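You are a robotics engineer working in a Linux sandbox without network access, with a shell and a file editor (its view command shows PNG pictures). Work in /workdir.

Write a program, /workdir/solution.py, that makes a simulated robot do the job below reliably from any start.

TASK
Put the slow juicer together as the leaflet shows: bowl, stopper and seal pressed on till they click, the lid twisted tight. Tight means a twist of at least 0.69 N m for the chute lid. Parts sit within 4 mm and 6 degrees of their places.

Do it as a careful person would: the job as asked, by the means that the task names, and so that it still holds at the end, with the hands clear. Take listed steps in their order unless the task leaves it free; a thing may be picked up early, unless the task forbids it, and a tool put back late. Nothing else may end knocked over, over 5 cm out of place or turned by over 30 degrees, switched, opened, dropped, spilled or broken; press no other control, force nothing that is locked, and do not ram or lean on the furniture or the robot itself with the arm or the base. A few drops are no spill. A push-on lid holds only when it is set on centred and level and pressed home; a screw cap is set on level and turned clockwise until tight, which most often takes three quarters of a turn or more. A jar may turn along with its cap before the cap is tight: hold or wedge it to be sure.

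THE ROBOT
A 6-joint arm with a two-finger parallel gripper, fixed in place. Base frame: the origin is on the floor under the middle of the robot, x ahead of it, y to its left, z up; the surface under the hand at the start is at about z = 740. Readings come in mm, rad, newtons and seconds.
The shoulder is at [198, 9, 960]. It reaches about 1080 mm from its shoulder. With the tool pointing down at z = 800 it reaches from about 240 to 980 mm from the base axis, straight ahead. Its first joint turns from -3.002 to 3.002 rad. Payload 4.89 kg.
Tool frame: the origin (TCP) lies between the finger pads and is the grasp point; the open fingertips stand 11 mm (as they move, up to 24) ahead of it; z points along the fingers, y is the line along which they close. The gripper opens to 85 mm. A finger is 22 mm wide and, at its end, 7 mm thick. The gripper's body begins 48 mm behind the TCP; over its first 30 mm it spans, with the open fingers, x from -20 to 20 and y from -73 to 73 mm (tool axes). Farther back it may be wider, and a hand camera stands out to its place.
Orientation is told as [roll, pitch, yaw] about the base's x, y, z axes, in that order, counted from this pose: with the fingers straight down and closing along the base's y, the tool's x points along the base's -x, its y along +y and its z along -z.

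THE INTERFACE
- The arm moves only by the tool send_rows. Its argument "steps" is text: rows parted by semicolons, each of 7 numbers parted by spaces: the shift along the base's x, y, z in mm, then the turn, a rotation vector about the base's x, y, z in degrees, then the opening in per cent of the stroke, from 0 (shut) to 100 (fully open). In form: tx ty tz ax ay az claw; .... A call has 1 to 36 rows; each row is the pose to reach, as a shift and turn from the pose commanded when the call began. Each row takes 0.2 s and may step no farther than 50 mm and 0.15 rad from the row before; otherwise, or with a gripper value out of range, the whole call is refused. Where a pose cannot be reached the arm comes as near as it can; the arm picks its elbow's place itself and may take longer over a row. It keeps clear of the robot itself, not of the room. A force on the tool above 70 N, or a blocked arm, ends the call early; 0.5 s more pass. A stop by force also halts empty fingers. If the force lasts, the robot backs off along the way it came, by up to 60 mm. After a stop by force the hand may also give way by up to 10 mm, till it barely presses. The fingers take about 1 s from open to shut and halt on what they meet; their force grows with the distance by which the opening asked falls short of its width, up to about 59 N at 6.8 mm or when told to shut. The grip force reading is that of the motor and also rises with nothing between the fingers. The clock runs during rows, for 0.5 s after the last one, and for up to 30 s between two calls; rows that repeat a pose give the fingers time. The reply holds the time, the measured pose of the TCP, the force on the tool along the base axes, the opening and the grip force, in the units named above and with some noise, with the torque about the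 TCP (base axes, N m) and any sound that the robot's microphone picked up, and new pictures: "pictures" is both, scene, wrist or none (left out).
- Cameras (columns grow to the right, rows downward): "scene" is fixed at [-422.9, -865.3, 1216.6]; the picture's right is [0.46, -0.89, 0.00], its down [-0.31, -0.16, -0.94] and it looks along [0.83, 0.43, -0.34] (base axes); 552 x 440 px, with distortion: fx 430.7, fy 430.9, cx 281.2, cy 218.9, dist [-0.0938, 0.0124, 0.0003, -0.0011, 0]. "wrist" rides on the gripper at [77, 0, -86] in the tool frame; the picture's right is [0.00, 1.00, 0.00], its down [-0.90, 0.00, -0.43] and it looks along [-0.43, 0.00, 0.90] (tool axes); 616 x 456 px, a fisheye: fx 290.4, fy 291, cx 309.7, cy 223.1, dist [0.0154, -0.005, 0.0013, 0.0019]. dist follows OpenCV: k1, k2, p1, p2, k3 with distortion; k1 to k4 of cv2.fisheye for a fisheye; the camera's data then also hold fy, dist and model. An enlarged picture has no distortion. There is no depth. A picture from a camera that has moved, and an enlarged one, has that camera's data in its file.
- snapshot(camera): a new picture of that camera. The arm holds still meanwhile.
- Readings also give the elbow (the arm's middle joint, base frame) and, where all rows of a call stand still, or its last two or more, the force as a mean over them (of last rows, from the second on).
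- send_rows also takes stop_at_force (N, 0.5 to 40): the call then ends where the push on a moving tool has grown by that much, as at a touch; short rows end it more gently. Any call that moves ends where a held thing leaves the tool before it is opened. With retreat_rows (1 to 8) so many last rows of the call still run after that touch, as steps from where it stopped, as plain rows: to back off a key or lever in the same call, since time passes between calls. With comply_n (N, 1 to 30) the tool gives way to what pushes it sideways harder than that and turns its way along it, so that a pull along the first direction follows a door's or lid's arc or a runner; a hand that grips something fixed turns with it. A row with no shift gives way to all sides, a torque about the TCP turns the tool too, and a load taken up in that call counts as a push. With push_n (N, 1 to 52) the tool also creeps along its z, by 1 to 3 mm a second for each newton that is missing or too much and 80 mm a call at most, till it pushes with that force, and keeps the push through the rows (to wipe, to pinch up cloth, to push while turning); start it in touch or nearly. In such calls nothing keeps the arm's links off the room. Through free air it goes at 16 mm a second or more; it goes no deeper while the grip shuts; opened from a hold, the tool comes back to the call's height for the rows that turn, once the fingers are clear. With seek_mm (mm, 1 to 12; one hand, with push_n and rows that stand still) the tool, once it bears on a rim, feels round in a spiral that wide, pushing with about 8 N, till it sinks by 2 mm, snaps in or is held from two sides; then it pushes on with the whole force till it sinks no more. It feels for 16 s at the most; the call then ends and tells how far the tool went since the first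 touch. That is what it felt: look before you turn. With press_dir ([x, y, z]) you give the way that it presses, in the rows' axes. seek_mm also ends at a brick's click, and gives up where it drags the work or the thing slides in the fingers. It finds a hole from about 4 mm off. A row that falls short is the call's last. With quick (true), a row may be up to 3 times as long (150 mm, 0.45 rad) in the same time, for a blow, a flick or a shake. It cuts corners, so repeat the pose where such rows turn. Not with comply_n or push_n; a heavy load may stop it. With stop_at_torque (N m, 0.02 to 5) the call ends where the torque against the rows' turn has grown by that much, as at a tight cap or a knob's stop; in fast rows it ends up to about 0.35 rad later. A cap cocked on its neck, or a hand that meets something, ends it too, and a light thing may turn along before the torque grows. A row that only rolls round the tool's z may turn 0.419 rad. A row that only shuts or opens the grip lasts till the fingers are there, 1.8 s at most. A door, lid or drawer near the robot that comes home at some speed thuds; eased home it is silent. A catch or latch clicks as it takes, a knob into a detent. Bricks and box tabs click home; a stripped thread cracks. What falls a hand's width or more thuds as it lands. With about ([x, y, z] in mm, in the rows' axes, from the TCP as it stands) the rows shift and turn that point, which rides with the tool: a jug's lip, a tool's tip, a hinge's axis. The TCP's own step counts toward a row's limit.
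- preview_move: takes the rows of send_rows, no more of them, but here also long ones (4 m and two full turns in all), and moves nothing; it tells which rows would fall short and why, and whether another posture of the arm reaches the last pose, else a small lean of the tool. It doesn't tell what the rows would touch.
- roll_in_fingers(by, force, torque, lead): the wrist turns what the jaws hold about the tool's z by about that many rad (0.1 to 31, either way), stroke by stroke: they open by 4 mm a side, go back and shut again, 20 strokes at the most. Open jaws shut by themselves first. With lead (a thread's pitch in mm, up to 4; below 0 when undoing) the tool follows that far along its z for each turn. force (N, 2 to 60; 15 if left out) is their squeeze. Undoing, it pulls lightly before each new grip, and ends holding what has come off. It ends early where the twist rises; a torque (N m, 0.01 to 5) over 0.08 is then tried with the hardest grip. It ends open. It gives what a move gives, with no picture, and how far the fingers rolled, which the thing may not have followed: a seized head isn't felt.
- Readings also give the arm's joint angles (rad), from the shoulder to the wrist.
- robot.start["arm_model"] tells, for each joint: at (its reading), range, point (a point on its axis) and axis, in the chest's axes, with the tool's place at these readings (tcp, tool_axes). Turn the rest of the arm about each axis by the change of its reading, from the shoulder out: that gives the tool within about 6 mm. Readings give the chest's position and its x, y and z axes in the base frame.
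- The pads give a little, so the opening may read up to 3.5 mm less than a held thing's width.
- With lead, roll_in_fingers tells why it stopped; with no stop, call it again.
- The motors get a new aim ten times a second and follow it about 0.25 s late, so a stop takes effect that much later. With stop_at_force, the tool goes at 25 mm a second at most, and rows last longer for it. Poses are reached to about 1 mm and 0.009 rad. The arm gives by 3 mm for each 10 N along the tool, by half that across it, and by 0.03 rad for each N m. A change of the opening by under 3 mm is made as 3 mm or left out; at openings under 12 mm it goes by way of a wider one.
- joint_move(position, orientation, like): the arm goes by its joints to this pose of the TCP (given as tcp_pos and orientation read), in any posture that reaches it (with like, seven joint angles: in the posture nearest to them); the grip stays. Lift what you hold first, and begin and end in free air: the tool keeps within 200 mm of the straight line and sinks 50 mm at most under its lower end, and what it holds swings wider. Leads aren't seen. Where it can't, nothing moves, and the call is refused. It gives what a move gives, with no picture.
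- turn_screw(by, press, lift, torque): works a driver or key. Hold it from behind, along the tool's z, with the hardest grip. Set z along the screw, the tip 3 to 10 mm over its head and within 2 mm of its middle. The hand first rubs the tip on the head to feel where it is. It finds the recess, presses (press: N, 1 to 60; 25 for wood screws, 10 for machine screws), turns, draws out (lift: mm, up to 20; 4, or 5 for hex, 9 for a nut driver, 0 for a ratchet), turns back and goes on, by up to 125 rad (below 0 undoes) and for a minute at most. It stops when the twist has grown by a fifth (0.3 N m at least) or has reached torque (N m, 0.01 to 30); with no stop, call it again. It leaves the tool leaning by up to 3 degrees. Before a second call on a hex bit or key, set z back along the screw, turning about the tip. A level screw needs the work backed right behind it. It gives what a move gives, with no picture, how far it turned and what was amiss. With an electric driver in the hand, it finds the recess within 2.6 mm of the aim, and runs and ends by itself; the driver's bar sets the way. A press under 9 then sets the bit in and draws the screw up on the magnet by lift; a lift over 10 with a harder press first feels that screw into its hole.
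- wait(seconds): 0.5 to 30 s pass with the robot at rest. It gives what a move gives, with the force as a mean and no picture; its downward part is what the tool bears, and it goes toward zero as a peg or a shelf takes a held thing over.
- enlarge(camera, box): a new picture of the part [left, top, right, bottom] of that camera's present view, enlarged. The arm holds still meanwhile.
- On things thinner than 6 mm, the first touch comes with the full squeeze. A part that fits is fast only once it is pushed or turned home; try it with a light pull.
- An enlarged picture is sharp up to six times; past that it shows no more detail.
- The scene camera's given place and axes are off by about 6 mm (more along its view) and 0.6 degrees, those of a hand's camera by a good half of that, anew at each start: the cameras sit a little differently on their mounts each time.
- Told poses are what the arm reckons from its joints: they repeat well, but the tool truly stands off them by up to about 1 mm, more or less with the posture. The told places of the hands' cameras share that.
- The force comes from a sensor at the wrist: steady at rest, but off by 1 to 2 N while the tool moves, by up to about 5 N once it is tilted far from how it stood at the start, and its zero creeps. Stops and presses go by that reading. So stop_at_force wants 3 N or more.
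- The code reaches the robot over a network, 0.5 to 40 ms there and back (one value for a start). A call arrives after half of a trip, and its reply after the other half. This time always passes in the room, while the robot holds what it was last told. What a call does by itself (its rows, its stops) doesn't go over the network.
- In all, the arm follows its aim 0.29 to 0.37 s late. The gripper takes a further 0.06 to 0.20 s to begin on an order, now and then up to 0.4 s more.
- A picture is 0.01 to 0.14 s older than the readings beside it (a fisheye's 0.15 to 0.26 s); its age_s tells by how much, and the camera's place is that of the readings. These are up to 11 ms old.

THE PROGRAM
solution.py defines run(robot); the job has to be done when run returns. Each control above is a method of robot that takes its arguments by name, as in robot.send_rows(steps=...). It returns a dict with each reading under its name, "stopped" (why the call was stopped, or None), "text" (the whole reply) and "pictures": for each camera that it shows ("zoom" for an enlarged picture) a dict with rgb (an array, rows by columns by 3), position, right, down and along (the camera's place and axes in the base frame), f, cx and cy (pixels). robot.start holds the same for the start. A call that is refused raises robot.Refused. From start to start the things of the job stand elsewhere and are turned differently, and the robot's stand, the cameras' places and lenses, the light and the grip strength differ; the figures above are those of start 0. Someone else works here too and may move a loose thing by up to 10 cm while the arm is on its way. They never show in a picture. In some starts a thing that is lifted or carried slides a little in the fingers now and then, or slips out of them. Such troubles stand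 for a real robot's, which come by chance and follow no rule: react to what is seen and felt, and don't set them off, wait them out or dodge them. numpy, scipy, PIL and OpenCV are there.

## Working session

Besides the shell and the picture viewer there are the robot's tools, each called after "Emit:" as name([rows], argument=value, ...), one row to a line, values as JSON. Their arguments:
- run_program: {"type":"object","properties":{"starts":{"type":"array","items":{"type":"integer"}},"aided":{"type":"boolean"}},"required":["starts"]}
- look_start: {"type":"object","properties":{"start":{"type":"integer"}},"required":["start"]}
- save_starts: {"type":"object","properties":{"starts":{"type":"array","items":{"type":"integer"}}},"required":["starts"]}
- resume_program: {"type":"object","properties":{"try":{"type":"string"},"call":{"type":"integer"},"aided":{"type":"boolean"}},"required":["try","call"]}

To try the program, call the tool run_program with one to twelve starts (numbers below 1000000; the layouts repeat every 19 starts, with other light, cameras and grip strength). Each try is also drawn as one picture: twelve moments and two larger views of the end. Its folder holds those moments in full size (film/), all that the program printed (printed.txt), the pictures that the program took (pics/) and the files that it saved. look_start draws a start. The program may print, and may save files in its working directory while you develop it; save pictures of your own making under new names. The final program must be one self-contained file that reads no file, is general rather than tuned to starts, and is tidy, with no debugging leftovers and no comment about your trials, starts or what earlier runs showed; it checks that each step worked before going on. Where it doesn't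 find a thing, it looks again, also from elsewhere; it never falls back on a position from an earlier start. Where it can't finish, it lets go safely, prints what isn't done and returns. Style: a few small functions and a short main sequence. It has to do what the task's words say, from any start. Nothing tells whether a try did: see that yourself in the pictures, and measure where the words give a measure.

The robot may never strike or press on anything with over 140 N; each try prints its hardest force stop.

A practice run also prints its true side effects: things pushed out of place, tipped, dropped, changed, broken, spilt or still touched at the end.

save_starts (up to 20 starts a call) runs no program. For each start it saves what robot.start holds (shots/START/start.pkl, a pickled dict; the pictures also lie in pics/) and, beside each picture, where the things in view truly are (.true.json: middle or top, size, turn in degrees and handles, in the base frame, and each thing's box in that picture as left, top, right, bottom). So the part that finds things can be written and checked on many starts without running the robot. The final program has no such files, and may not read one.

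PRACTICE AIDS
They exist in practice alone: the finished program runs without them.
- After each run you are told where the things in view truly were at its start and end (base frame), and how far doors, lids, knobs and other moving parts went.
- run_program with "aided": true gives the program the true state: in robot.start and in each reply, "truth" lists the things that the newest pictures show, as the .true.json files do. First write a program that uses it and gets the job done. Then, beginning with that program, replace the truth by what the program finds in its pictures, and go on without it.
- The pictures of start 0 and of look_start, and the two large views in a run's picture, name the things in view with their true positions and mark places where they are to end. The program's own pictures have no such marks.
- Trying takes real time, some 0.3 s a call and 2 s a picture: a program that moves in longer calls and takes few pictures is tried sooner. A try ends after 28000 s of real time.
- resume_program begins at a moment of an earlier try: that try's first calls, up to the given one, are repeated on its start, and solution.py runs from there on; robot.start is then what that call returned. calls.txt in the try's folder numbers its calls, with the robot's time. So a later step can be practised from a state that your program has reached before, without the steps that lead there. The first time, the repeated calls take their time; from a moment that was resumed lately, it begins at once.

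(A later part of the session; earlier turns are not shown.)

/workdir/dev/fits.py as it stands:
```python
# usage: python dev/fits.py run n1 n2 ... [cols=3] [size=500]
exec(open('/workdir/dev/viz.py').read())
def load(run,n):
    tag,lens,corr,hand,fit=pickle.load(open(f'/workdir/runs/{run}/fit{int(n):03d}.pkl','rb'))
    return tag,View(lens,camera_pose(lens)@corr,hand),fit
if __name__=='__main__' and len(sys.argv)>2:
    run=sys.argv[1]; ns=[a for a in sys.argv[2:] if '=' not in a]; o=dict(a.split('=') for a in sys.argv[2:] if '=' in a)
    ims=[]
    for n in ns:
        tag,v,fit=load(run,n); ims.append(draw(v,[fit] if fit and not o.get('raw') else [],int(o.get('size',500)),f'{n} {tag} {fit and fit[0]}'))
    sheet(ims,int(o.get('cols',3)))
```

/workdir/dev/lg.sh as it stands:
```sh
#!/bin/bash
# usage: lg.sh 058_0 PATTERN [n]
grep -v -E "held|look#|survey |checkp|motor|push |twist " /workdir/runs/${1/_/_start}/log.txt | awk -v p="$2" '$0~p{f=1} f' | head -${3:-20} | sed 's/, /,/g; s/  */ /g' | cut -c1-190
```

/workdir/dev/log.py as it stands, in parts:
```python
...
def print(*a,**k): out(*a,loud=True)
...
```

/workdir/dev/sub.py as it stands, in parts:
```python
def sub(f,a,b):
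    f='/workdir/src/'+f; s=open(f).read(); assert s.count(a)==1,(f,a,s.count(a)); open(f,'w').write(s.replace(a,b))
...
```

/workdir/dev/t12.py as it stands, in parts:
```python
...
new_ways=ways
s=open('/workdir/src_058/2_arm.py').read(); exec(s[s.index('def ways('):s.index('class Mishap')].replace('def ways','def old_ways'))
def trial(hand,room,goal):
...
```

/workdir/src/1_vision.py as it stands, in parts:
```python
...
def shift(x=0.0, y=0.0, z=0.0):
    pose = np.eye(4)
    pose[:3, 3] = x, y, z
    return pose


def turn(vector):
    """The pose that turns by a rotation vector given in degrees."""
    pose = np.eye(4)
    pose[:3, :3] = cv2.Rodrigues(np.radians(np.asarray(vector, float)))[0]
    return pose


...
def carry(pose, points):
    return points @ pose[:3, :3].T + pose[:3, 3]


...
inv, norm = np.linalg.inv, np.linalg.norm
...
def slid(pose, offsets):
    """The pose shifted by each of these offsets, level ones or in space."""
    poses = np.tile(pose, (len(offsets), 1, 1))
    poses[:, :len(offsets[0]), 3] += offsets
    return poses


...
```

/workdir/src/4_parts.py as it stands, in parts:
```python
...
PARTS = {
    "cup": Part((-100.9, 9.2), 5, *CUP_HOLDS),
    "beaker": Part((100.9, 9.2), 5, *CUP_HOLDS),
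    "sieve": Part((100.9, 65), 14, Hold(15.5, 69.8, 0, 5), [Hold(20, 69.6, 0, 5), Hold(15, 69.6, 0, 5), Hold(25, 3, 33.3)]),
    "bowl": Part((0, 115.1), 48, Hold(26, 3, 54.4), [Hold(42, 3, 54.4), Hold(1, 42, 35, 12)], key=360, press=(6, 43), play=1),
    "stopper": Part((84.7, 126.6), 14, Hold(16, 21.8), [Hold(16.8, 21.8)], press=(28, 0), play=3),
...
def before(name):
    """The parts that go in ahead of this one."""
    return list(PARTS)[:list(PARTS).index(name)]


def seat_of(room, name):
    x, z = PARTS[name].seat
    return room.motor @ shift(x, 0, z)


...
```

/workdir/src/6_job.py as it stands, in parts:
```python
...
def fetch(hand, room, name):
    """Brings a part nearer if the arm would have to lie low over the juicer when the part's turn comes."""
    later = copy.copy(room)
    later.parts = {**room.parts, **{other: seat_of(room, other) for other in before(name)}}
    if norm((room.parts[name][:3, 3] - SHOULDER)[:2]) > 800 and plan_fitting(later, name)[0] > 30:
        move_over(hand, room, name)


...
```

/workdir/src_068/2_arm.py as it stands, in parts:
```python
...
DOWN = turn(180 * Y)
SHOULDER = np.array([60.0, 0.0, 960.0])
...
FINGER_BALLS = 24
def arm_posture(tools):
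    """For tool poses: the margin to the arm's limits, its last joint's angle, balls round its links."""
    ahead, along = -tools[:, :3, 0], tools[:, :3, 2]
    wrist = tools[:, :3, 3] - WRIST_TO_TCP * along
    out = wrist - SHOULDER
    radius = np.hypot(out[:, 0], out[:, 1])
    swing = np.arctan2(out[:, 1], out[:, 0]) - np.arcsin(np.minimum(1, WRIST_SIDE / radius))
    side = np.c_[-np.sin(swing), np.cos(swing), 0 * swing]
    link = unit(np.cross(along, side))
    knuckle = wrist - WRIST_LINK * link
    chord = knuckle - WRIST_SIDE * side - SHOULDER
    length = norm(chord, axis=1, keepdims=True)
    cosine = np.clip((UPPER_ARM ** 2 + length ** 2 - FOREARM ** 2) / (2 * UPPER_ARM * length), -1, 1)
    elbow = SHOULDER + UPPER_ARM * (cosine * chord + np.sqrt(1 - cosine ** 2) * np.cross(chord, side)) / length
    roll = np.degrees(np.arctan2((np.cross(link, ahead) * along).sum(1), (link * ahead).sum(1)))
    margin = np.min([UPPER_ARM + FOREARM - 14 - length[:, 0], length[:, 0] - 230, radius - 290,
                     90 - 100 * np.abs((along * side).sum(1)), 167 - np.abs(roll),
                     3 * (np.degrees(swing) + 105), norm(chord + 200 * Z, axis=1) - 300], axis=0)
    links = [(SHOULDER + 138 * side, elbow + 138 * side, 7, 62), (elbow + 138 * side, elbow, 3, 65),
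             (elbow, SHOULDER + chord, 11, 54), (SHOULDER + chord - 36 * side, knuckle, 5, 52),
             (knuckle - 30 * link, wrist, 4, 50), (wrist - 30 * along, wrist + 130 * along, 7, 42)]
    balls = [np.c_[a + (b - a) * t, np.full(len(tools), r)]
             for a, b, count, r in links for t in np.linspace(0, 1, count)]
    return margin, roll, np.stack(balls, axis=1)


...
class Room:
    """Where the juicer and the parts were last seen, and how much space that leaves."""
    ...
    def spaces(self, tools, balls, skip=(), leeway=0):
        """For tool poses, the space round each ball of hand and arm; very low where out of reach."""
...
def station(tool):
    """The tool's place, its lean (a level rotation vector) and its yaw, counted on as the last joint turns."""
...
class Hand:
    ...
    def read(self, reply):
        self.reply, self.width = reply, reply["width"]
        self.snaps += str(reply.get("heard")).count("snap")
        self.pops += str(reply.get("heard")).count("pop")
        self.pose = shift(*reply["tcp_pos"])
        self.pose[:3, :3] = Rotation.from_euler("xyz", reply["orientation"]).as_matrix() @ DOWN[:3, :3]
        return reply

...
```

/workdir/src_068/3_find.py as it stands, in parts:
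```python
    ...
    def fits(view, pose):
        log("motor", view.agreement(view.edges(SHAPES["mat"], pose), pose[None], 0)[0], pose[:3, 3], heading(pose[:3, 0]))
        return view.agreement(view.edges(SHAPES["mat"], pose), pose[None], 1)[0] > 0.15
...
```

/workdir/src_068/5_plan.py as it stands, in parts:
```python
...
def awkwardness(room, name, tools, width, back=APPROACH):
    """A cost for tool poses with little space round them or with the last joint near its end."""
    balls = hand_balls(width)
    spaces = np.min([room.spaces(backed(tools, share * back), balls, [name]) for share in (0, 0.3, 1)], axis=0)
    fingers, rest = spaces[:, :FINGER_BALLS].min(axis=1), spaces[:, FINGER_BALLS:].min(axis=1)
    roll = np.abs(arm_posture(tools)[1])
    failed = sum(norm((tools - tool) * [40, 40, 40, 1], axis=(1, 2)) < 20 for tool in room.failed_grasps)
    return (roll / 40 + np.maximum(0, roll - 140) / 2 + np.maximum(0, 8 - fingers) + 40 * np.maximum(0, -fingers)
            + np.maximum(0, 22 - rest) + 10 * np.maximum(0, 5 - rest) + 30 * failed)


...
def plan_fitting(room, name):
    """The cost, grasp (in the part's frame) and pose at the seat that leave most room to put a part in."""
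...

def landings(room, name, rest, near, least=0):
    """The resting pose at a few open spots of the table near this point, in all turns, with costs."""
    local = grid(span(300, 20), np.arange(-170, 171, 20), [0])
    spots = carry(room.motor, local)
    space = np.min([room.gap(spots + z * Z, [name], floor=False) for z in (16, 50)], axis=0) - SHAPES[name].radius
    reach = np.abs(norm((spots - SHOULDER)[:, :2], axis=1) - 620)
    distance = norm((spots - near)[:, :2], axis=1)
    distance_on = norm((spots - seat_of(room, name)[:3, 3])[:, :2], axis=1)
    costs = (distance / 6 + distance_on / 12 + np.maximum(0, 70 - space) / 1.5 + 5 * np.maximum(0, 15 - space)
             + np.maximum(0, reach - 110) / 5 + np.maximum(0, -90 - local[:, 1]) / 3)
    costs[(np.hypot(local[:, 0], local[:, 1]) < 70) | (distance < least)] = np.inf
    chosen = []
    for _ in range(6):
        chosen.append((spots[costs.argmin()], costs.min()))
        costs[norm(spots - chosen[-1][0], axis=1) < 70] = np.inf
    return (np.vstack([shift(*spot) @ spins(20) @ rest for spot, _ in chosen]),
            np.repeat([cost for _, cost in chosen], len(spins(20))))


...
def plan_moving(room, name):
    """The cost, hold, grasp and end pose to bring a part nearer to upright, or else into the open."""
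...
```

Emit:
run_program(starts=[223,52,55,50,204,69,70,71,72,73,74,75])

```text
start 223: the program ran to its end; ended at 970 s after 478 calls; force stops 0; side effects: none; picture: runs/070_start223/film.png
truly, at the start (base frame, mm): 
truly, at the end (base frame, mm): juice beaker middle [396.0, -581.0, 784.0], turned -24.0 degrees; pulp cup middle [537.0, -438.0, 784.0], turned 105.0 degrees; froth sieve middle [396.0, -581.0, 819.0], turned 126.0 degrees; wiper frame middle [468.0, -510.0, 892.0], turned -33.0 degrees; strainer basket middle [468.0, -510.0, 899.0], turned 34.0 degrees; auger middle [467.0, -509.0, 906.0], turned -135.0 degrees; hopper middle [467.0, -510.0, 1005.0], turned -107.0 degrees; pusher middle [467.0, -510.0, 994.0], turned -104.0 degrees; juicer bowl middle [466.0, -510.0, 881.0], turned -135.0 degrees; spout stopper middle [407.0, -569.0, 881.0], turned -174.0 degrees; chute lid middle [467.0, -509.0, 946.0], turned 24.0 degrees; juicer motor middle [467.0, -509.0, 821.0], turned -135.0 degrees
The juicer is put together.

start 52: the program ran to its end; ended at 1137 s after 547 calls; force stops 0; side effects: none; picture: runs/070_start52/film.png
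truly, at the start (base frame, mm): 
truly, at the end (base frame, mm): juice beaker middle [396.0, -580.0, 784.0], turned -24.0 degrees; pulp cup middle [537.0, -438.0, 784.0], turned 109.0 degrees; froth sieve middle [394.0, -580.0, 819.0], turned 131.0 degrees; wiper frame middle [466.0, -510.0, 892.0], turned -35.0 degrees; strainer basket middle [466.0, -510.0, 899.0], turned 43.0 degrees; auger middle [467.0, -509.0, 906.0], turned -135.0 degrees; hopper middle [467.0, -510.0, 1005.0], turned -105.0 degrees; pusher middle [467.0, -510.0, 994.0], turned -105.0 degrees; juicer bowl middle [466.0, -510.0, 881.0], turned -135.0 degrees; spout stopper middle [407.0, -570.0, 881.0], turned 158.0 degrees; shaft seal middle [467.0, -509.0, 869.0], turned 75.0 degrees; chute lid middle [467.0, -509.0, 946.0], turned 24.0 degrees; juicer motor middle [467.0, -509.0, 821.0], turned -135.0 degrees
stopper: the stopper has left the fingers
frame: the frame has left the fingers
The juicer is put together.

start 55: the program ran to its end; ended at 1014 s after 493 calls; force stops 0; side effects: none; picture: runs/070_start55/film.png
truly, at the start (base frame, mm): juice beaker middle [113.0, -499.0, 775.0], turned 69.0 degrees; pulp cup middle [476.0, -154.0, 775.0], turned 159.0 degrees; froth sieve middle [251.0, -483.0, 754.0], turned -133.0 degrees; wiper frame middle [221.0, -659.0, 770.0], turned -1.0 degrees; strainer basket middle [320.0, -782.0, 776.0], turned -71.0 degrees; auger middle [379.0, -323.0, 770.0], turned -164.0 degrees; hopper middle [581.0, -550.0, 762.0], turned -151.0 degrees; pusher middle [481.0, -611.0, 785.0], turned -1.0 degrees; juicer bowl middle [620.0, -270.0, 766.0], turned 126.0 degrees; spout stopper middle [339.0, -425.0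, 754.0], turned 63.0 degrees; shaft seal middle [416.0, -692.0, 747.0], turned -69.0 degrees; chute lid middle [757.0, -446.0, 789.0], turned 95.0 degrees; juicer motor middle [431.0, -474.0, 821.0], turned -135.0 degrees
truly, at the end (base frame, mm): juice beaker middle [360.0, -545.0, 784.0], turned -156.0 degrees; pulp cup middle [502.0, -403.0, 784.0], turned 71.0 degrees; froth sieve middle [359.0, -546.0, 819.0], turned -144.0 degrees; wiper frame middle [431.0, -474.0, 892.0], turned 13.0 degrees; strainer basket middle [432.0, -474.0, 899.0], turned -57.0 degrees; auger middle [432.0, -474.0, 906.0], turned -135.0 degrees; hopper middle [432.0, -474.0, 1005.0], turned 135.0 degrees; pusher middle [432.0, -474.0, 994.0], turned -136.0 degrees; juicer bowl middle [431.0, -474.0, 881.0], turned -135.0 degrees; spout stopper middle [371.0, -534.0, 881.0], turned 150.0 degrees; chute lid middle [431.0, -474.0, 946.0], turned -11.0 degrees; juicer motor middle [431.0, -474.0, 821.0], turned -135.0 degrees
basket: the basket is not between the fingers
The juicer is put together.

start 50: the program ran to its end; ended at 1178 s after 538 calls; force stops 1, the hardest at 70 N; side effects: none; picture: runs/070_start50/film.png
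truly, at the start (base frame, mm): juice beaker middle [190.0, -552.0, 775.0], turned -119.0 degrees; pulp cup middle [593.0, -124.0, 775.0], turned -32.0 degrees; froth sieve middle [250.0, -475.0, 754.0], turned 142.0 degrees; wiper frame middle [289.0, -667.0, 770.0], turned -45.0 degrees; strainer basket middle [426.0, -736.0, 776.0], turned 124.0 degrees; auger middle [454.0, -336.0, 770.0], turned 166.0 degrees; hopper middle [698.0, -501.0, 762.0], turned -134.0 degrees; pusher middle [529.0, -619.0, 785.0], turned 162.0 degrees; juicer bowl middle [697.0, -286.0, 766.0], turned -64.0 degrees; spout stopper middle [320.0, -372.0, 754.0], turned 51.0 degrees; shaft seal middle [374.0, -291.0, 747.0], turned -180.0 degrees; chute lid middle [864.0, -434.0, 789.0], turned -95.0 degrees; juicer motor middle [502.0, -474.0, 821.0], turned -135.0 degrees
truly, at the end (base frame, mm): juice beaker middle [430.0, -545.0, 784.0], turned 83.0 degrees; pulp cup middle [572.0, -404.0, 784.0], turned -135.0 degrees; froth sieve middle [430.0, -546.0, 819.0], turned 127.0 degrees; wiper frame middle [502.0, -475.0, 892.0], turned -12.0 degrees; strainer basket middle [502.0, -475.0, 899.0], turned 156.0 degrees; auger middle [502.0, -474.0, 906.0], turned -135.0 degrees; hopper middle [501.0, -474.0, 1005.0], turned -75.0 degrees; pusher middle [502.0, -474.0, 994.0], turned 11.0 degrees; juicer bowl middle [501.0, -475.0, 881.0], turned -135.0 degrees; spout stopper middle [442.0, -534.0, 881.0], turned -133.0 degrees; shaft seal middle [502.0, -474.0, 869.0], turned -172.0 degrees; chute lid middle [502.0, -474.0, 946.0], turned 158.0 degrees; juicer motor middle [502.0, -474.0, 821.0], turned -135.0 degrees
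beaker: the beaker has left the fingers
bowl: the hand has met something
pusher: the pusher has left the fingers
The juicer is put together.

start 204: the program ran to its end; ended at 1161 s after 563 calls; force stops 0; side effects: none; picture: runs/070_start204/film.png
truly, at the start (base frame, mm): 
truly, at the end (base frame, mm): juice beaker middle [396.0, -580.0, 784.0], turned -29.0 degrees; pulp cup middle [537.0, -439.0, 784.0], turned 101.0 degrees; froth sieve middle [396.0, -581.0, 819.0], turned 95.0 degrees; wiper frame middle [466.0, -510.0, 892.0], turned -34.0 degrees; strainer basket middle [467.0, -509.0, 899.0], turned 47.0 degrees; auger middle [467.0, -510.0, 906.0], turned -135.0 degrees; hopper middle [466.0, -509.0, 1005.0], turned -106.0 degrees; pusher middle [467.0, -510.0, 994.0], turned -105.0 degrees; juicer bowl middle [466.0, -510.0, 881.0], turned -135.0 degrees; spout stopper middle [406.0, -569.0, 881.0], turned -180.0 degrees; chute lid middle [467.0, -509.0, 946.0], turned 5.0 degrees; juicer motor middle [467.0, -509.0, 821.0], turned -135.0 degrees
sieve: the fingers met something at the sieve
auger: the auger has left the fingers
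lid: the lid has left the fingers
hopper: the hopper has left the fingers
The juicer is put together.

start 69: the program ran to its end; ended at 978 s after 463 calls; force stops 0; side effects: none; picture: runs/070_start69/film.png
truly, at the start (base frame, mm): juice beaker middle [190.0, -552.0, 775.0], turned -119.0 degrees; pulp cup middle [593.0, -124.0, 775.0], turned -32.0 degrees; froth sieve middle [250.0, -475.0, 754.0], turned 142.0 degrees; wiper frame middle [289.0, -667.0, 770.0], turned -45.0 degrees; strainer basket middle [426.0, -736.0, 776.0], turned 124.0 degrees; auger middle [454.0, -336.0, 770.0], turned 166.0 degrees; hopper middle [698.0, -501.0, 762.0], turned -134.0 degrees; pusher middle [529.0, -619.0, 785.0], turned 162.0 degrees; juicer bowl middle [697.0, -286.0, 766.0], turned -64.0 degrees; spout stopper middle [320.0, -372.0, 754.0], turned 51.0 degrees; shaft seal middle [374.0, -291.0, 747.0], turned -180.0 degrees; chute lid middle [864.0, -434.0, 789.0], turned -95.0 degrees
truly, at the end (base frame, mm): juice beaker middle [431.0, -545.0, 784.0], turned 2.0 degrees; pulp cup middle [573.0, -403.0, 784.0], turned -137.0 degrees; froth sieve middle [430.0, -545.0, 819.0], turned 127.0 degrees; wiper frame middle [503.0, -474.0, 892.0], turned -14.0 degrees; strainer basket middle [502.0, -475.0, 899.0], turned 140.0 degrees; auger middle [502.0, -474.0, 906.0], turned -135.0 degrees; hopper middle [502.0, -475.0, 1005.0], turned -75.0 degrees; pusher middle [503.0, -474.0, 994.0], turned 27.0 degrees; juicer bowl middle [501.0, -475.0, 881.0], turned -135.0 degrees; spout stopper middle [442.0, -534.0, 881.0], turned -154.0 degrees; chute lid middle [502.0, -474.0, 946.0], turned 141.0 degrees; juicer motor middle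 [502.0, -474.0, 821.0], turned -135.0 degrees
The juicer is put together.

start 70: the program ran to its end; ended at 1024 s after 497 calls; force stops 0; side effects: none; picture: runs/070_start70/film.png
truly, at the start (base frame, mm): 
truly, at the end (base frame, mm): juice beaker middle [537.0, -581.0, 784.0], turned -108.0 degrees; pulp cup middle [679.0, -438.0, 784.0], turned 138.0 degrees; froth sieve middle [537.0, -581.0, 819.0], turned 130.0 degrees; wiper frame middle [608.0, -509.0, 892.0], turned -40.0 degrees; strainer basket middle [609.0, -509.0, 899.0], turned -30.0 degrees; auger middle [607.0, -509.0, 906.0], turned -135.0 degrees; hopper middle [608.0, -510.0, 1005.0], turned 90.0 degrees; pusher middle [609.0, -510.0, 994.0], turned -44.0 degrees; juicer bowl middle [607.0, -510.0, 881.0], turned -135.0 degrees; spout stopper middle [548.0, -569.0, 881.0], turned -127.0 degrees; chute lid middle [608.0, -509.0, 946.0], turned -18.0 degrees; juicer motor middle [608.0, -509.0, 821.0], turned -135.0 degrees
cup: the cup is not where it was
auger: the auger has left the fingers
The juicer is put together.

start 71: the program ran to its end; ended at 979 s after 482 calls; force stops 0; side effects: none; picture: runs/070_start71/film.png
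truly, at the start (base frame, mm): 
truly, at the end (base frame, mm): juice beaker middle [396.0, -581.0, 784.0], turned -26.0 degrees; pulp cup middle [537.0, -439.0, 784.0], turned 111.0 degrees; froth sieve middle [394.0, -580.0, 819.0], turned 130.0 degrees; wiper frame middle [467.0, -510.0, 892.0], turned -31.0 degrees; strainer basket middle [467.0, -510.0, 899.0], turned 33.0 degrees; auger middle [467.0, -510.0, 906.0], turned -135.0 degrees; hopper middle [467.0, -510.0, 1005.0], turned -109.0 degrees; pusher middle [466.0, -510.0, 994.0], turned -105.0 degrees; juicer bowl middle [466.0, -510.0, 881.0], turned -135.0 degrees; spout stopper middle [407.0, -570.0, 881.0], turned -177.0 degrees; shaft seal middle [467.0, -509.0, 869.0], turned 75.0 degrees; chute lid middle [467.0, -509.0, 946.0], turned 22.0 degrees; juicer motor middle [467.0, -509.0, 821.0], turned -135.0 degrees
beaker: the beaker is not where it was
The juicer is put together.

start 72: the program ran to its end; ended at 1006 s after 484 calls; force stops 0; side effects: none; picture: runs/070_start72/film.png
truly, at the start (base frame, mm): juice beaker middle [274.0, -497.0, 775.0], turned -61.0 degrees; pulp cup middle [565.0, -202.0, 775.0], turned -137.0 degrees; froth sieve middle [289.0, -357.0, 754.0], turned 132.0 degrees; wiper frame middle [356.0, -604.0, 770.0], turned -133.0 degrees; strainer basket middle [406.0, -732.0, 776.0], turned -153.0 degrees; auger middle [525.0, -280.0, 770.0], turned -138.0 degrees; hopper middle [754.0, -520.0, 762.0], turned -33.0 degrees; pusher middle [575.0, -603.0, 785.0], turned -85.0 degrees; juicer bowl middle [762.0, -261.0, 766.0], turned 60.0 degrees; spout stopper middle [435.0, -382.0, 754.0], turned 51.0 degrees; shaft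 seal middle [481.0, -339.0, 747.0], turned 51.0 degrees; chute lid middle [893.0, -423.0, 789.0], turned -92.0 degrees; juicer motor middle [537.0, -439.0, 821.0], turned -135.0 degrees
truly, at the end (base frame, mm): juice beaker middle [466.0, -510.0, 784.0], turned 45.0 degrees; pulp cup middle [607.0, -367.0, 784.0], turned 117.0 degrees; froth sieve middle [466.0, -511.0, 819.0], turned 103.0 degrees; wiper frame middle [537.0, -437.0, 892.0], turned -102.0 degrees; strainer basket middle [537.0, -439.0, 899.0], turned -140.0 degrees; auger middle [537.0, -439.0, 906.0], turned -136.0 degrees; hopper middle [538.0, -439.0, 1005.0], turned -45.0 degrees; pusher middle [537.0, -440.0, 994.0], turned 168.0 degrees; juicer bowl middle [537.0, -439.0, 881.0], turned -135.0 degrees; spout stopper middle [477.0, -498.0, 881.0], turned 133.0 degrees; chute lid middle [537.0, -439.0, 946.0], turned 161.0 degrees; juicer motor middle [537.0, -439.0, 821.0], turned -135.0 degrees
The juicer is put together.

start 73: the program ran to its end; ended at 2569 s after 1366 calls; force stops 0; side effects: none; picture: runs/070_start73/film.png
truly, at the start (base frame, mm): 
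truly, at the end (base frame, mm): juice beaker middle [501.0, -618.0, 784.0], turned 145.0 degrees; pulp cup middle [644.0, -474.0, 784.0], turned 122.0 degrees; froth sieve middle [501.0, -617.0, 819.0], turned -159.0 degrees; wiper frame middle [575.0, -544.0, 893.0], turned -59.0 degrees; strainer basket middle [574.0, -545.0, 900.0], turned 35.0 degrees; auger middle [573.0, -544.0, 907.0], turned -135.0 degrees; hopper middle [575.0, -545.0, 1006.0], turned 101.0 degrees; pusher middle [574.0, -544.0, 995.0], turned -124.0 degrees; juicer bowl middle [573.0, -545.0, 882.0], turned -134.0 degrees; spout stopper middle [515.0, -606.0, 883.0], turned -130.0 degrees; chute lid middle [574.0, -545.0, 947.0], turned -51.0 degrees; juicer motor middle [573.0, -545.0, 821.0], turned -135.0 degrees; leaflet middle [747.0, -845.0, 873.0], turned -134.0 degrees
hopper: the forearm leant on something, up to 31 N
hopper: the forearm leant on something, up to 37 N
hopper: the forearm leant on something, up to 42 N
hopper: the forearm leant on something, up to 41 N
hopper: the hopper does not sit in its place
hopper: the hopper does not sit in its place
hopper: out of reach, approached as far as the arm can
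pusher: a click is missing
pusher: a click is missing
pusher: a click is missing
pusher: a click is missing
pusher: a click is missing
pusher: a click is missing
pusher: a click is missing
pusher: a click is missing
pusher: a click is missing
pusher: a click is missing
Stopped, as the pusher could not be put in. Not done: pusher.

start 74: the program ran to its end; ended at 1007 s after 483 calls; force stops 0; side effects: none; picture: runs/070_start74/film.png
truly, at the start (base frame, mm): juice beaker middle [113.0, -499.0, 775.0], turned 69.0 degrees; pulp cup middle [476.0, -154.0, 775.0], turned 159.0 degrees; froth sieve middle [251.0, -483.0, 754.0], turned -133.0 degrees; wiper frame middle [221.0, -659.0, 770.0], turned -1.0 degrees; strainer basket middle [320.0, -782.0, 776.0], turned -71.0 degrees; auger middle [379.0, -323.0, 770.0], turned -164.0 degrees; hopper middle [581.0, -550.0, 762.0], turned -151.0 degrees; pusher middle [481.0, -611.0, 785.0], turned -1.0 degrees; juicer bowl middle [620.0, -270.0, 766.0], turned 126.0 degrees; spout stopper middle [339.0, -425.0, 754.0], turned 63.0 degrees; shaft seal middle [416.0, -692.0, 747.0], turned -69.0 degrees; chute lid middle [757.0, -446.0, 789.0], turned 95.0 degrees; juicer motor middle [431.0, -474.0, 821.0], turned -135.0 degrees
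truly, at the end (base frame, mm): juice beaker middle [361.0, -545.0, 784.0], turned -155.0 degrees; pulp cup middle [503.0, -403.0, 784.0], turned 68.0 degrees; froth sieve middle [360.0, -546.0, 819.0], turned -145.0 degrees; wiper frame middle [432.0, -475.0, 892.0], turned 15.0 degrees; strainer basket middle [431.0, -474.0, 899.0], turned -59.0 degrees; auger middle [431.0, -474.0, 906.0], turned -135.0 degrees; hopper middle [432.0, -474.0, 1005.0], turned 136.0 degrees; pusher middle [432.0, -475.0, 994.0], turned -140.0 degrees; juicer bowl middle [431.0, -474.0, 881.0], turned -135.0 degrees; spout stopper middle [371.0, -534.0, 881.0], turned 154.0 degrees; chute lid middle [431.0, -474.0, 946.0], turned -11.0 degrees; juicer motor middle [431.0, -474.0, 821.0], turned -135.0 degrees
auger: the auger has left the fingers
The juicer is put together.

start 75: the program ran to its end; ended at 914 s after 466 calls; force stops 0; side effects: none; picture: runs/070_start75/film.png
truly, at the start (base frame, mm): juice beaker middle [297.0, -403.0, 775.0], turned 15.0 degrees; pulp cup middle [538.0, -115.0, 775.0], turned -54.0 degrees; froth sieve middle [112.0, -529.0, 754.0], turned -31.0 degrees; wiper frame middle [260.0, -579.0, 770.0], turned -18.0 degrees; strainer basket middle [407.0, -690.0, 776.0], turned -34.0 degrees; auger middle [492.0, -220.0, 770.0], turned -70.0 degrees; hopper middle [674.0, -429.0, 762.0], turned -119.0 degrees; pusher middle [520.0, -587.0, 785.0], turned -136.0 degrees; juicer bowl middle [693.0, -211.0, 766.0], turned -49.0 degrees; spout stopper middle [356.0, -277.0, 754.0], turned 18.0 degrees; shaft seal middle [447.0, -155.0, 747.0], turned 144.0 degrees; chute lid middle [855.0, -375.0, 789.0], turned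 157.0 degrees; filter lid middle [67.0, -873.0, 929.0], turned -135.0 degrees
truly, at the end (base frame, mm): juice beaker middle [431.0, -474.0, 784.0], turned 119.0 degrees; pulp cup middle [573.0, -332.0, 784.0], turned -161.0 degrees; froth sieve middle [431.0, -475.0, 819.0], turned -29.0 degrees; wiper frame middle [503.0, -403.0, 892.0], turned 15.0 degrees; strainer basket middle [502.0, -404.0, 899.0], turned -20.0 degrees; auger middle [502.0, -403.0, 906.0], turned -135.0 degrees; hopper middle [502.0, -404.0, 1005.0], turned 149.0 degrees; pusher middle [502.0, -404.0, 994.0], turned -138.0 degrees; juicer bowl middle [501.0, -404.0, 881.0], turned -135.0 degrees; spout stopper middle [442.0, -464.0, 881.0], turned -122.0 degrees; chute lid middle [502.0, -403.0, 946.0], turned 44.0 degrees; juicer motor middle [502.0, -403.0, 821.0], turned -135.0 degrees
The juicer is put together.
```

```bash
cd /workdir; dev/lg.sh 070_73 "plan hopper" 42; grep -E "survey (hopper|pusher)|turning|pop" runs/070_start73/log.txt | cut -c1-200; echo; dev/lg.sh 070_50 "plan bowl" 16; grep -E " push " runs/070_start50/log.txt | head -12 | cut -c1-120
```

```text
 436 899.0 plan hopper 90.45 [-2.07,7.73,-164.99] [-6.93,-3.99,-60.07]
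 439 914.0 see hopper 0.94 [0.9,0.55,0.0] 0.01 #114
 442 920.8 ! send_rows {'the forearm leant on something,up to 31 N': ''} [715.9,-565.9,807.6]
 442 920.8 hopper: the forearm leant on something,up to 31 N
 443 924.0 ! send_rows {'the forearm leant on something,up to 31 N': ''} [720.1,-563.2,844.8]
 449 938.8 look hopper table_fits [0.94,0.94,0.91] [-60.31,150.79,22.0] 0.0 #115
 449 938.8 plan hopper 100.76 [0.0,-0.0,29.98] [-0.0,-0.0,-60.07]
 451 947.0 see hopper 0.94 [-0.7,-0.19,0.0] 0.01 #117
 455 954.9 ! send_rows {'the forearm leant on something,up to 37 N': '','heard': 'pop'} [701.0,-571.7,808.8]
 455 954.9 hopper: the forearm leant on something,up to 37 N
 456 958.0 ! send_rows {'the forearm leant on something,up to 37 N': ''} [698.7,-570.2,844.1]
 462 970.3 look hopper table_fits [0.97,0.96,0.93] [-60.02,150.68,22.0] 0.0 #118
 462 970.3 plan hopper 101.94 [-0.0,0.0,-150.03] [-0.0,-0.0,-60.07]
 464 980.3 see hopper 0.95 [0.61,0.53,0.0] 0.0 #120
 467 987.0 ! send_rows {'the forearm leant on something,up to 42 N': ''} [701.9,-572.2,810.0]
 467 987.0 hopper: the forearm leant on something,up to 42 N
 468 990.2 ! send_rows {'the forearm leant on something,up to 42 N': ''} [699.6,-569.8,844.0]
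 474 1005.1 look hopper table_fits [0.94,0.94,0.9] [-59.8,150.95,22.0] 0.0 #121
 474 1005.1 plan hopper 102.8 [-0.0,-0.0,-29.99] [-0.0,-0.0,-60.07]
 476 1014.1 see hopper 0.92 [-0.29,0.66,0.0] 0.01 #123
 479 1020.9 ! send_rows {'the forearm leant on something,up to 41 N': ''} [744.4,-571.7,808.8]
 479 1020.9 hopper: the forearm leant on something,up to 41 N
 480 1024.1 ! send_rows {'the forearm leant on something,up to 41 N': ''} [742.3,-570.2,844.0]
 486 1037.3 look hopper table_fits [0.97,0.97,0.93] [-59.65,150.81,22.0] 0.0 #124
 486 1037.3 plan hopper 114.2 [19.99,-34.64,29.99] [-34.67,-19.96,-60.07]
 488 1045.0 see hopper 0.86 [-0.08,-0.35,0.0] 0.0 #126
 492 1051.7 see hopper 0.7 [-0.19,-0.41,0.0] 3.71 #127
 496 1056.4 gripped hopper 0.27 [0.88,0.83,0.0] [0.24,2.67,-0.52] 3.1 42.4 #128
 498 1058.6 gauge hopper 0.27 0.8 0.84 [1.21,-0.39,-5.7] [-2.61,-0.56,0.77] 3.1 #129
 501 1070.0 gauge hopper 0.8 0.6 0.81 [-0.18,0.22,-0.13] [-0.3,-0.02,0.15] 3.1 #130
 504 1074.5 lowered [1.58,-0.46,5.96] [0.1,-3.7,-2.0] True
 505 1092.4 ! send_rows {'the tool went since the first touch': [-2.6,-0.7,-3.5]} [523.0,-556.7,1037.6]
 506 1092.4 gauge hopper 0.81 0.81 0.14 [0.0,-0.0,-0.0] [-0.0,-0.0,0.0] 3.1 #131
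 506 1092.4 felt [1.69,-0.86,-3.29] [-6.7,-4.1,8.4] [0.26,0.01,0.06]
 512 1105.4 look hopper seat_fits [0.59,0.58,0.53] [1.08,-1.08,269.3] 1.98 #132
 512 1105.4 hopper: the hopper does not sit in its place
 518 1117.6 look hopper seat_fits [0.67,0.62,0.54] [1.78,-1.58,269.15] 3.6 #134
 518 1117.6 plan hopper 0.06 [1.47,-3.29,-60.08] [-0.0,-0.0,-60.07]
 520 1121.2 see hopper 0.48 [-1.25,0.21,0.0] 0.22 #136
 523 1126.9 see hopper 0.48 [-0.57,0.13,0.0] 1.02 #137
 526 1130.3 gripped hopper 0.85 [1.05,-0.74,0.0] [2.08,-0.91,-0.16] 2.8 42.0 #138
 528 1132.1 gauge hopper 0.85 0.46 0.86 [0.03,-1.67,2.1] [2.38,0.41,0.11] 2.5 #139
  27   57.5 survey hopper 0.95 [739.63, -571.97, 762.0]
  27   57.5 survey pusher 0.63 [600.16, -692.3, 783.75]
  27   57.5 turning lid 40.35 [85, 44, 0, 8] [-25.02, -37.4, -33.78] [-38.97, -22.5, -60.0] 0.0 0.0 [-241.9, 168.41, 0.0]
  52  130.0 turning hopper 15.02 [46.5, 3, 44.1, 8] [0.0, 0.0, -45.08] [0.0, 0.0, -40.0] 0.0 0.0 [-18.6, -36.29, 0.0]
 199  425.9 turning stopper 9.67 [16.8, 21.8, 0, 8] [48.91, -22.88, -115.07] [-31.18, 18.0, -120.0] 180.0 90.0 [-7.94, -25.75, -3.07]
 219  467.2 turning stopper 6.26 [16.8, 21.8, 0, 8] [38.86, -22.7, -120.29] [-44.32, -7.81, -80.0] 90.0 0.0 [1.36, -0.25, 3.07]
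 455  954.9    ! send_rows  {'the forearm leant on something, up to 37 N': '', 'heard': 'pop'} [701.0, -571.7, 808.8]
 595 1283.3 turning hopper 12.36 [46.5, 3, 44.1, 8] [36.21, -33.96, -133.16] [16.3, -2.87, -100.0] 33.09 0.0 [-223.57, -123.9, -244.46]

 133 329.5 plan bowl 5.33 [-0.0,-0.0,-48.9] [-0.0,0.0,-119.99]
 135 346.3 see bowl 0.77 [0.19,0.18,0.0] 0.13 #34
 138 351.8 see bowl 0.69 [-0.43,0.08,0.0] 0.1 #35
 145 358.9 gripped bowl 0.8 [-0.97,-0.14,0.0] [0.0,0.0,0.0] 3.9 60.8 #36
 147 360.6 gauge bowl 0.8 0.8 0.79 [-0.0,0.0,0.0] [-0.0,0.0,-0.0] 3.9 #37
 149 366.7 gauge bowl 0.8 0.8 0.74 [0.0,0.0,0.0] [-0.0,-0.0,-0.0] 3.9 #38
 152 373.9 lowered [-0.11,0.3,1.56] [-0.3,0.8,0.8] True
 158 384.4 look bowl seat_fits [0.74,0.74,0.72] [0.19,0.6,142.07] 0.21 #39
 171 406.8 ! send_rows stopped in row 3: the force on the tool passed its limit at 70 N (the {'heard': 'snap'} [502.0,-474.9,884.2]
 171 406.8 bowl: the hand has met something
 177 418.5 look bowl seat_fits [0.75,0.73,0.72] [-0.26,0.94,141.15] 0.23 #41
 181 426.6 look bowl seat_fits [0.74,0.72,0.72] [-0.26,0.78,141.25] 0.27 #43
 181 426.6 turning stopper 9.39 [16.8,21.8,0,8] [52.16,-13.97,-104.99] [-31.18,18.0,-120.0] 180.0 90.0 [19.84,-51.42,-3.07]
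 183 436.6 see stopper 0.91 [1.04,0.83,0.0] 0.0 #45
 187 443.0 see stopper 0.95 [0.25,0.36,0.0] 0.0 #46
 191 446.9 gripped stopper 0.86 [0.73,-0.05,0.0] [0.04,0.76,-2.35] 20.7 42.0 #47
 163  396.4 push 2.3 [-0.4, 0.7, 4.6] [-0.03, -0.04, 0.0] 43.3 0.2
 164  397.6 push 2.3 [-1.1, 1.5, 9.4] [-0.02, -0.07, 0.03] 43.3 1.1
 165  398.9 push 2.2 [-1.7, 2.6, 13.4] [0.02, 0.01, 0.04] 43.3 2.2
 166  400.1 push 2.1 [-0.9, 1.6, 17.4] [0.02, 0.01, 0.03] 43.3 2.4
 167  401.3 push 2.1 [-0.7, 4.0, 21.9] [0.1, 0.02, 0.05] 43.7 4.8
 168  402.5 push 2.1 [-1.8, 2.9, 26.0] [0.14, 0.03, 0.05] 43.7 5.0
 169  403.7 push 2.0 [-2.4, 3.3, 30.1] [0.16, 0.04, 0.07] 44.1 6.1
 170  404.9 push 2.0 [-3.3, 4.0, 34.8] [0.28, 0.04, 0.1] 44.1 7.0
 261  581.4 push 2.2 [0.0, 1.1, 4.1] [-0.13, 0.04, 0.01] 0.0 55.1
 262  582.6 push 2.1 [0.2, 1.7, 8.2] [-0.15, 0.07, 0.01] 0.0 54.9
 263  583.8 push 2.1 [0.4, 0.7, 12.0] [-0.11, 0.05, 0.01] 0.0 54.9
 264  585.0 push 2.0 [0.5, 1.8, 16.2] [-0.13, 0.11, 0.01] 0.0 54.8
```

View /workdir/runs/070_start73/film.png

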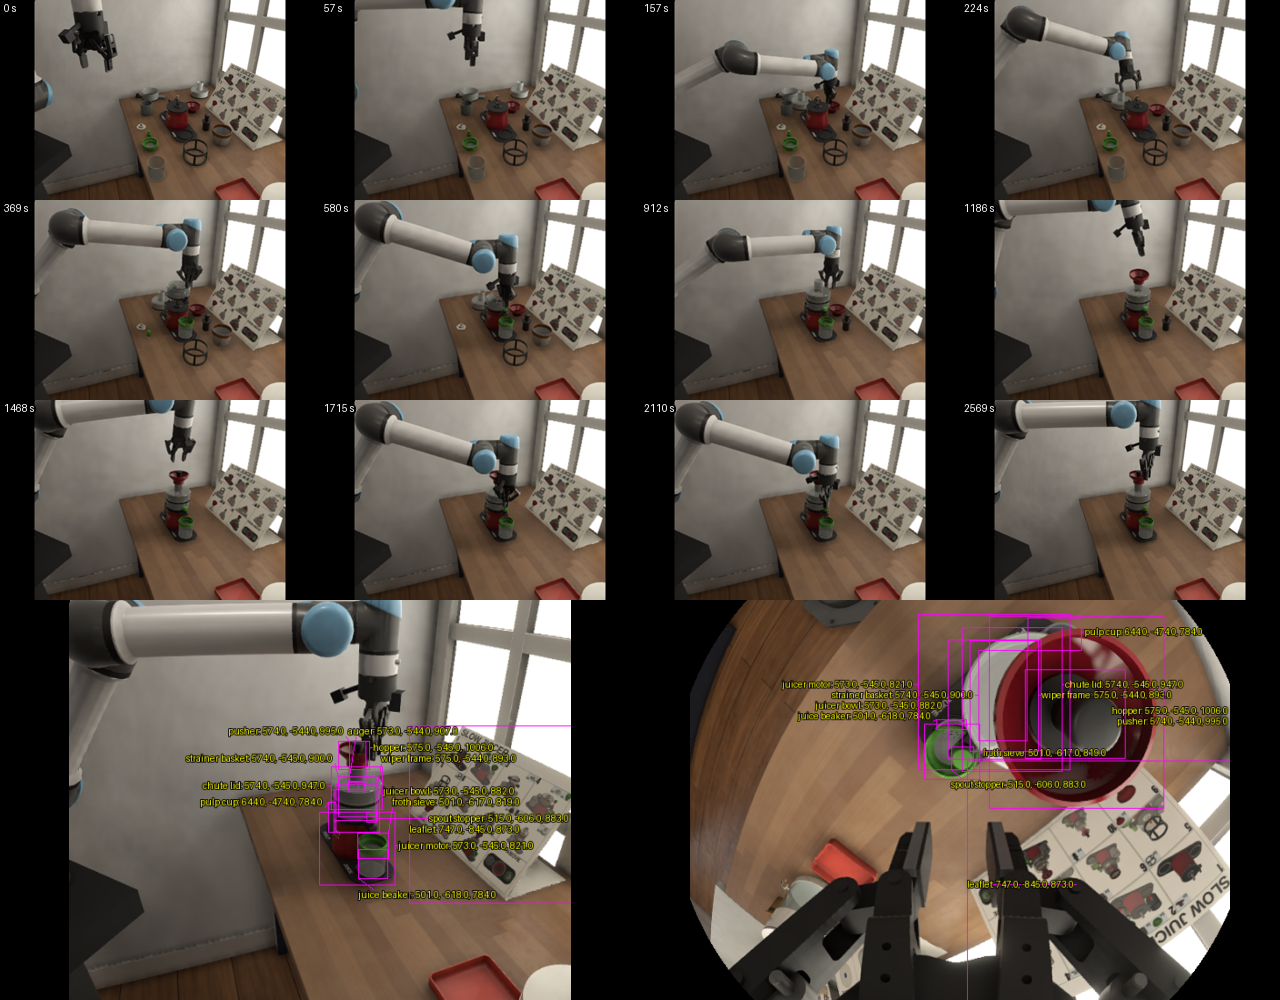

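```bash
cd /workdir && cat > dev/t34.py <<'E'
exec(open('/workdir/dev/fits.py').read().split("if __name__")[0])
log=lambda *a,**k:None
runs=[f'068_start{s}' for s in range(57,69)]+[f'070_start{s}' for s in range(69,76)]
for r in runs:
    ck=sorted(glob.glob(f'/workdir/runs/{r}/ck_*.pkl'),key=lambda f:int(f.split('_')[-1][:-4]))[0]
    room=Room(); room.__dict__.update(pickle.load(open(ck,'rb'))[1]); o=[]
    for name in PARTS:
        if name not in room.parts or name=='stopper': continue
        later=copy.copy(room); later.parts={**room.parts,**{k:seat_of(room,k) for k in before(name)}}
        c,g,s=plan_fitting(later,name); far=norm((room.parts[name][:3,3]-SHOULDER)[:2])
        if far>800 and c>30:
            cost,hold,grasp,end=plan_moving(room,name); later.parts[name]=end; c2=plan_fitting(later,name)[0]
            o.append(f'[{name} {c:.0f} move {cost:.0f} by {norm((end-room.parts[name])[:3,3]):.0f} -> {c2:.0f}]'); room.parts[name]=end
        elif c>20: o.append(f'{name} {c:.0f}')
    print(r,*o,flush=True)
E
python3 dev/t34.py > /tmp/old34.txt &
sleep 3; python3 - <<'E'
exec(open('/workdir/dev/sub.py').read())
sub('5_plan.py','''    fingers, rest = spaces[:, :FINGER_BALLS].min(axis=1), spaces[:, FINGER_BALLS:].min(axis=1)
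''','''    fingers, body, arm = (some.min(axis=1) for some in np.split(spaces, [FINGER_BALLS, len(balls)], axis=1))
    rest = np.minimum(body, arm - 16)
''')
sub('5_plan.py','''def landings(room, name, rest, near, least=0):
''','''def at_its_turn(room, name):
    """The room as it will be when this part's turn comes."""
    later = copy.copy(room)
    later.parts = {**room.parts, **{other: seat_of(room, other) for other in before(name)}}
    return later


def landings(room, name, rest, near, least=0):
''')
sub('5_plan.py','''    reach = np.abs(norm((spots - SHOULDER)[:, :2], axis=1) - 620)
''','''    arm = at_its_turn(room, name).spaces(slid(DOWN, spots + 50 * Z), np.zeros((0, 4)), [name]).min(axis=1)
    reach = np.abs(norm((spots - SHOULDER)[:, :2], axis=1) - 620)
''')
sub('5_plan.py','''             + np.maximum(0, reach - 110) / 5 + np.maximum(0, -90 - local[:, 1]) / 3)''','''             + np.maximum(0, reach - 110) / 5 + np.maximum(0, -90 - local[:, 1]) / 3 + np.clip(110 - 2 * arm, 0, 150))''')
sub('6_job.py','''    later = copy.copy(room)
    later.parts = {**room.parts, **{other: seat_of(room, other) for other in before(name)}}
    if norm((room.parts[name][:3, 3] - SHOULDER)[:2]) > 800 and plan_fitting(later, name)[0] > 30:''','''    far = norm((room.parts[name][:3, 3] - SHOULDER)[:2]) > 800
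    if far and plan_fitting(at_its_turn(room, name), name)[0] > 30:''')
E
python3 dev/t34.py > /tmp/new34.txt; wait; cat /tmp/old34.txt; echo; cat /tmp/new34.txt; cat dev/e4.py; grep -n checkp runs/070_start73/log.txt | sed -n 10,24p | awk '{print $NF,$(NF-1)}' | tr '\n' ';'
```

```text
068_start57 seal 24
068_start58 seal 24
068_start59 seal 24
068_start60 seal 24
068_start61 seal 24 [lid 37 move 12 by 162 -> 0]
068_start62 seal 39 [lid 40 move 12 by 139 -> 7]
068_start63 seal 24
068_start64 seal 24
068_start65 seal 24
068_start66 seal 24
068_start67 seal 23
068_start68 seal 23
070_start69 seal 23
070_start70 seal 24 [lid 211 move 40 by 93 -> 13] hopper 25
070_start71 seal 24
070_start72 seal 31
070_start73 seal 24 [lid 92040 move 40 by 295 -> 0] [hopper 46 move 15 by 41 -> 64]
070_start74 seal 24
070_start75 seal 24

068_start57 cup 102 seal 24
068_start58 cup 103 seal 24
068_start59 cup 102 seal 24 pusher 28
068_start60 cup 102 seal 24 [hopper 38 move 15 by 278 -> 0]
068_start61 cup 103 seal 24 [lid 149 move 20 by 135 -> 7]
068_start62 cup 103 seal 44 [lid 164 move 20 by 139 -> 7] hopper 24 pusher 28
068_start63 cup 102 seal 24
068_start64 cup 102 seal 24 hopper 25 pusher 29
068_start65 cup 103 seal 24
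068_start66 cup 102 seal 24
068_start67 cup 103 seal 23
068_start68 cup 103 seal 23
070_start69 cup 102 seal 23
def run(robot):
    hand,room=restore(robot,'065_start201',435); hand.pops=0; hand.load=None; hand.read(robot.start); hand.opening=36
    try:
        hand.glide(shift(z=995-hand.pose[2,3])@hand.pose,4,stop_at_force=5); print(hand.pose[:3,3],hand.reply['contact_force'])
        hand.fingers(58); print(hand.reply.get('heard')); hand.glide(backed(hand.pose,70),15)
        room.parts['lid']=seat_of(room,'lid'); check(hand,room,'lid',2); print(inv(room.motor)[:3]@room.parts['lid'][:,3],tilt_of(room.parts['lid']))
        twist_tight(hand,room); print('ok',hand.pops)
    except Exception as e: print(repr(e))
385 auger;436 lid;442 mishap;455 mishap;467 mishap;479 mishap;512 mishap;547 mishap;583 mishap;638 hopper;741 mishap;807 mishap;876 mishap;945 mishap;1015 mishap;Traceback (most recent call last):
  File "/workdir/dev/t34.py", line 12, in <module>
    cost,hold,grasp,end=plan_moving(room,name); later.parts[name]=end; c2=plan_fitting(later,name)[0]
                                                                          ~~~~~~~~~~~~^^^^^^^^^^^^
  File "<string>", line 1181, in plan_fitting
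ValueError: matmul: Input operand 0 does not have enough dimensions (has 0, gufunc core with signature (n?,k),(k,m?)->(n?,m?) requires 1)
```

```bash
cd /workdir && python3 - <<'E'
exec(open('/workdir/dev/sub.py').read())
sub('5_plan.py','''    fingers, body, arm = (some.min(axis=1) for some in np.split(spaces, [FINGER_BALLS, len(balls)], axis=1))
    rest = np.minimum(body, arm - 16)
''','''    fingers, rest = spaces[:, :FINGER_BALLS].min(axis=1), spaces[:, FINGER_BALLS:].min(axis=1)
''')
sub('2_arm.py','(elbow, SHOULDER + chord, 11, 54)','(elbow, SHOULDER + chord, 11, 67)')
E
python3 dev/t34.py 2>&1 | grep -v "start.. seal 2.$"; grep -h "turning lid" runs/070_start70/log.txt runs/070_start73/log.txt | cut -c1-200
```

```text
068_start61 seal 24 [lid 116 move 17 by 135 -> 7]
068_start62 seal 39 [lid 131 move 17 by 139 -> 7]
070_start70 seal 24 [lid 211 move 114 by 153 -> 7] hopper 25
070_start72 seal 31
070_start73 seal 24 [lid 92040 move 101 by 295 -> 0] [hopper 46 move 15 by 312 -> 0]
  27   56.8 turning lid 40.03 [85, 44, 0, 8] [-32.28, -31.35, -45.84] [28.92, -34.47, 40.0] 0.0 0.0 [-69.6, 62.06, 0.0]
  27   57.5 turning lid 40.35 [85, 44, 0, 8] [-25.02, -37.4, -33.78] [-38.97, -22.5, -60.0] 0.0 0.0 [-241.9, 168.41, 0.0]
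```

```bash
cd /workdir && cat > dev/t35.py <<'E'
exec(open('/workdir/dev/fits.py').read().split("if __name__")[0])
log=lambda *a,**k:None
def rm(r,n): room=Room(); room.__dict__.update(pickle.load(open(f'/workdir/runs/{r}/ck_{n}.pkl','rb'))[1]); return room
for r in ('070_start70','070_start73'):
    room=rm(r,27); cost,hold,grasp,end=plan_moving(room,'lid')
    for t in (room.parts['lid']@grasp,end@grasp):
        s=room.spaces(t[None],np.zeros((0,4)),['lid'])[0]; b=arm_posture(t[None])[2][0]; k=s.argmin()
        print(r,cost,station(t).round(),s[10:21].round(),k,carry(inv(room.motor),b[k,:3]).round())
room=rm('070_start73',442)
for p,yaw in (([715.9,-565.9,807.6],-165),([701.0,-571.7,808.8],30),([701.9,-572.2,810.0],-150),([744.4,-571.7,808.8],-30)):
    t=shift(*p)@turn(yaw*Z)@(turn(8*Y) if 0 else np.eye(4))@DOWN
    s=room.spaces(t[None],np.zeros((0,4)),['hopper'],leeway=500)[0]; b=arm_posture(t[None])[2][0]; k=s.argmin(); print(s[10:26].round(),k,carry(inv(room.motor),b[k,:3]).round())
E
python3 dev/t35.py
```

```text
070_start70 113.66077744852952 [ 963. -517.  832.  -32.  -31.  -46.] [219. 194. 170. 133.  96.  58.  41.  31.  20.   9.  -1.] 20 [-104.   37.  193.]
070_start70 113.66077744852952 [ 850. -413.  832.  -29.  -34.  -40.] [309. 280. 252. 223. 195. 166. 138. 109.  81.  52.  24.] 20 [ -80. -115.  192.]
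070_start73 100.80824252642826 [ 957. -548.  832.  -18.  -41.  -24.] [214. 200. 162. 124.  87.  49.  39.  29.  11.   3.   0.] 20 [-70.  50. 194.]
070_start73 100.80824252642826 [ 718. -376.  832.  -39.  -22.  -60.] [263. 258. 254. 250. 246. 242. 227. 202. 163. 124.  85.] 36 [-242.  -93.  171.]
[280. 242. 204. 189. 165. 128.  92.  58.  28.   5.  -8.  25.   5.   4.
  13.  41.] 20 [ 39.   6. 310.]
[285. 248. 211. 196. 175. 138. 102.  68.  38.  13.  -2.  35.  10.   7.
   8.  31.] 20 [ 52.  -3. 311.]
[285. 247. 210. 196. 174. 138. 102.  68.  38.  13.  -1.  36.  11.   8.
  10.  32.] 20 [ 52.  -2. 312.]
[262. 223. 185. 163. 135.  99.  64.  33.   9.  -4.  -6.  22.   8.   9.
  27.  58.] 20 [ 25.  33. 311.]
```

```bash
cd /workdir && python3 - <<'E'
exec(open('/workdir/dev/sub.py').read())
sub('2_arm.py','(elbow, SHOULDER + chord, 11, 67), (SHOULDER + chord - 36 * side, knuckle, 5, 52)','(elbow, SHOULDER + chord, 11, 62), (SHOULDER + chord - 36 * side, knuckle, 5, 60)')
sub('5_plan.py','''    fingers, rest = spaces[:, :FINGER_BALLS].min(axis=1), spaces[:, FINGER_BALLS:].min(axis=1)
''','''    fingers, rest = spaces[:, :FINGER_BALLS].min(axis=1), spaces[:, FINGER_BALLS:].min(axis=1)
    touch = np.minimum(fingers, spaces[:, len(balls):].min(axis=1) - 2)
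''')
sub('5_plan.py','40 * np.maximum(0, -fingers)','40 * np.maximum(0, -touch)')
E
python3 dev/t34.py 2>&1 | grep -v "start.. seal 2.$"; cat > dev/t36.py <<'E'
exec(open('/workdir/dev/fits.py').read().split("if __name__")[0])
log=lambda *a,**k:None
def rm(r,n): room=Room(); room.__dict__.update(pickle.load(open(f'/workdir/runs/{r}/ck_{n}.pkl','rb'))[1]); return room
room=rm('070_start73',436)
for y in (110,150,190):
    o=[]
    for x in range(-200,201,50):
        room.parts['hopper']=room.motor@shift(x,y,0); c=plan_fitting(room,'hopper')[0]
        o.append(f'{min(c,999):4.0f}'+(f'/{min(999,plan_moving(room,"hopper")[0]):3.0f}' if c>130 else '    '))
    print(y,*o)
E
python3 dev/t36.py
```

```text
068_start60 seal 24 hopper 26
068_start61 seal 24 [lid 61 move 12 by 135 -> 7]
068_start62 seal 39 [lid 76 move 12 by 139 -> 7]
068_start64 seal 24 pusher 22
070_start70 seal 24 [lid 1086 move 59 by 153 -> 7] [hopper 139 move 18 by 262 -> 0]
070_start72 seal 31
070_start73 seal 24 [lid 92120 move 63 by 295 -> 0] [hopper 82 move 15 by 312 -> 0]
110   11       26      130/ 86  189/999   32      110       24        0        0    
150   15       34       51      114       34       40       28        1        1    
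190   32       40      552/999  473/999   34       16        6        7        7    
```

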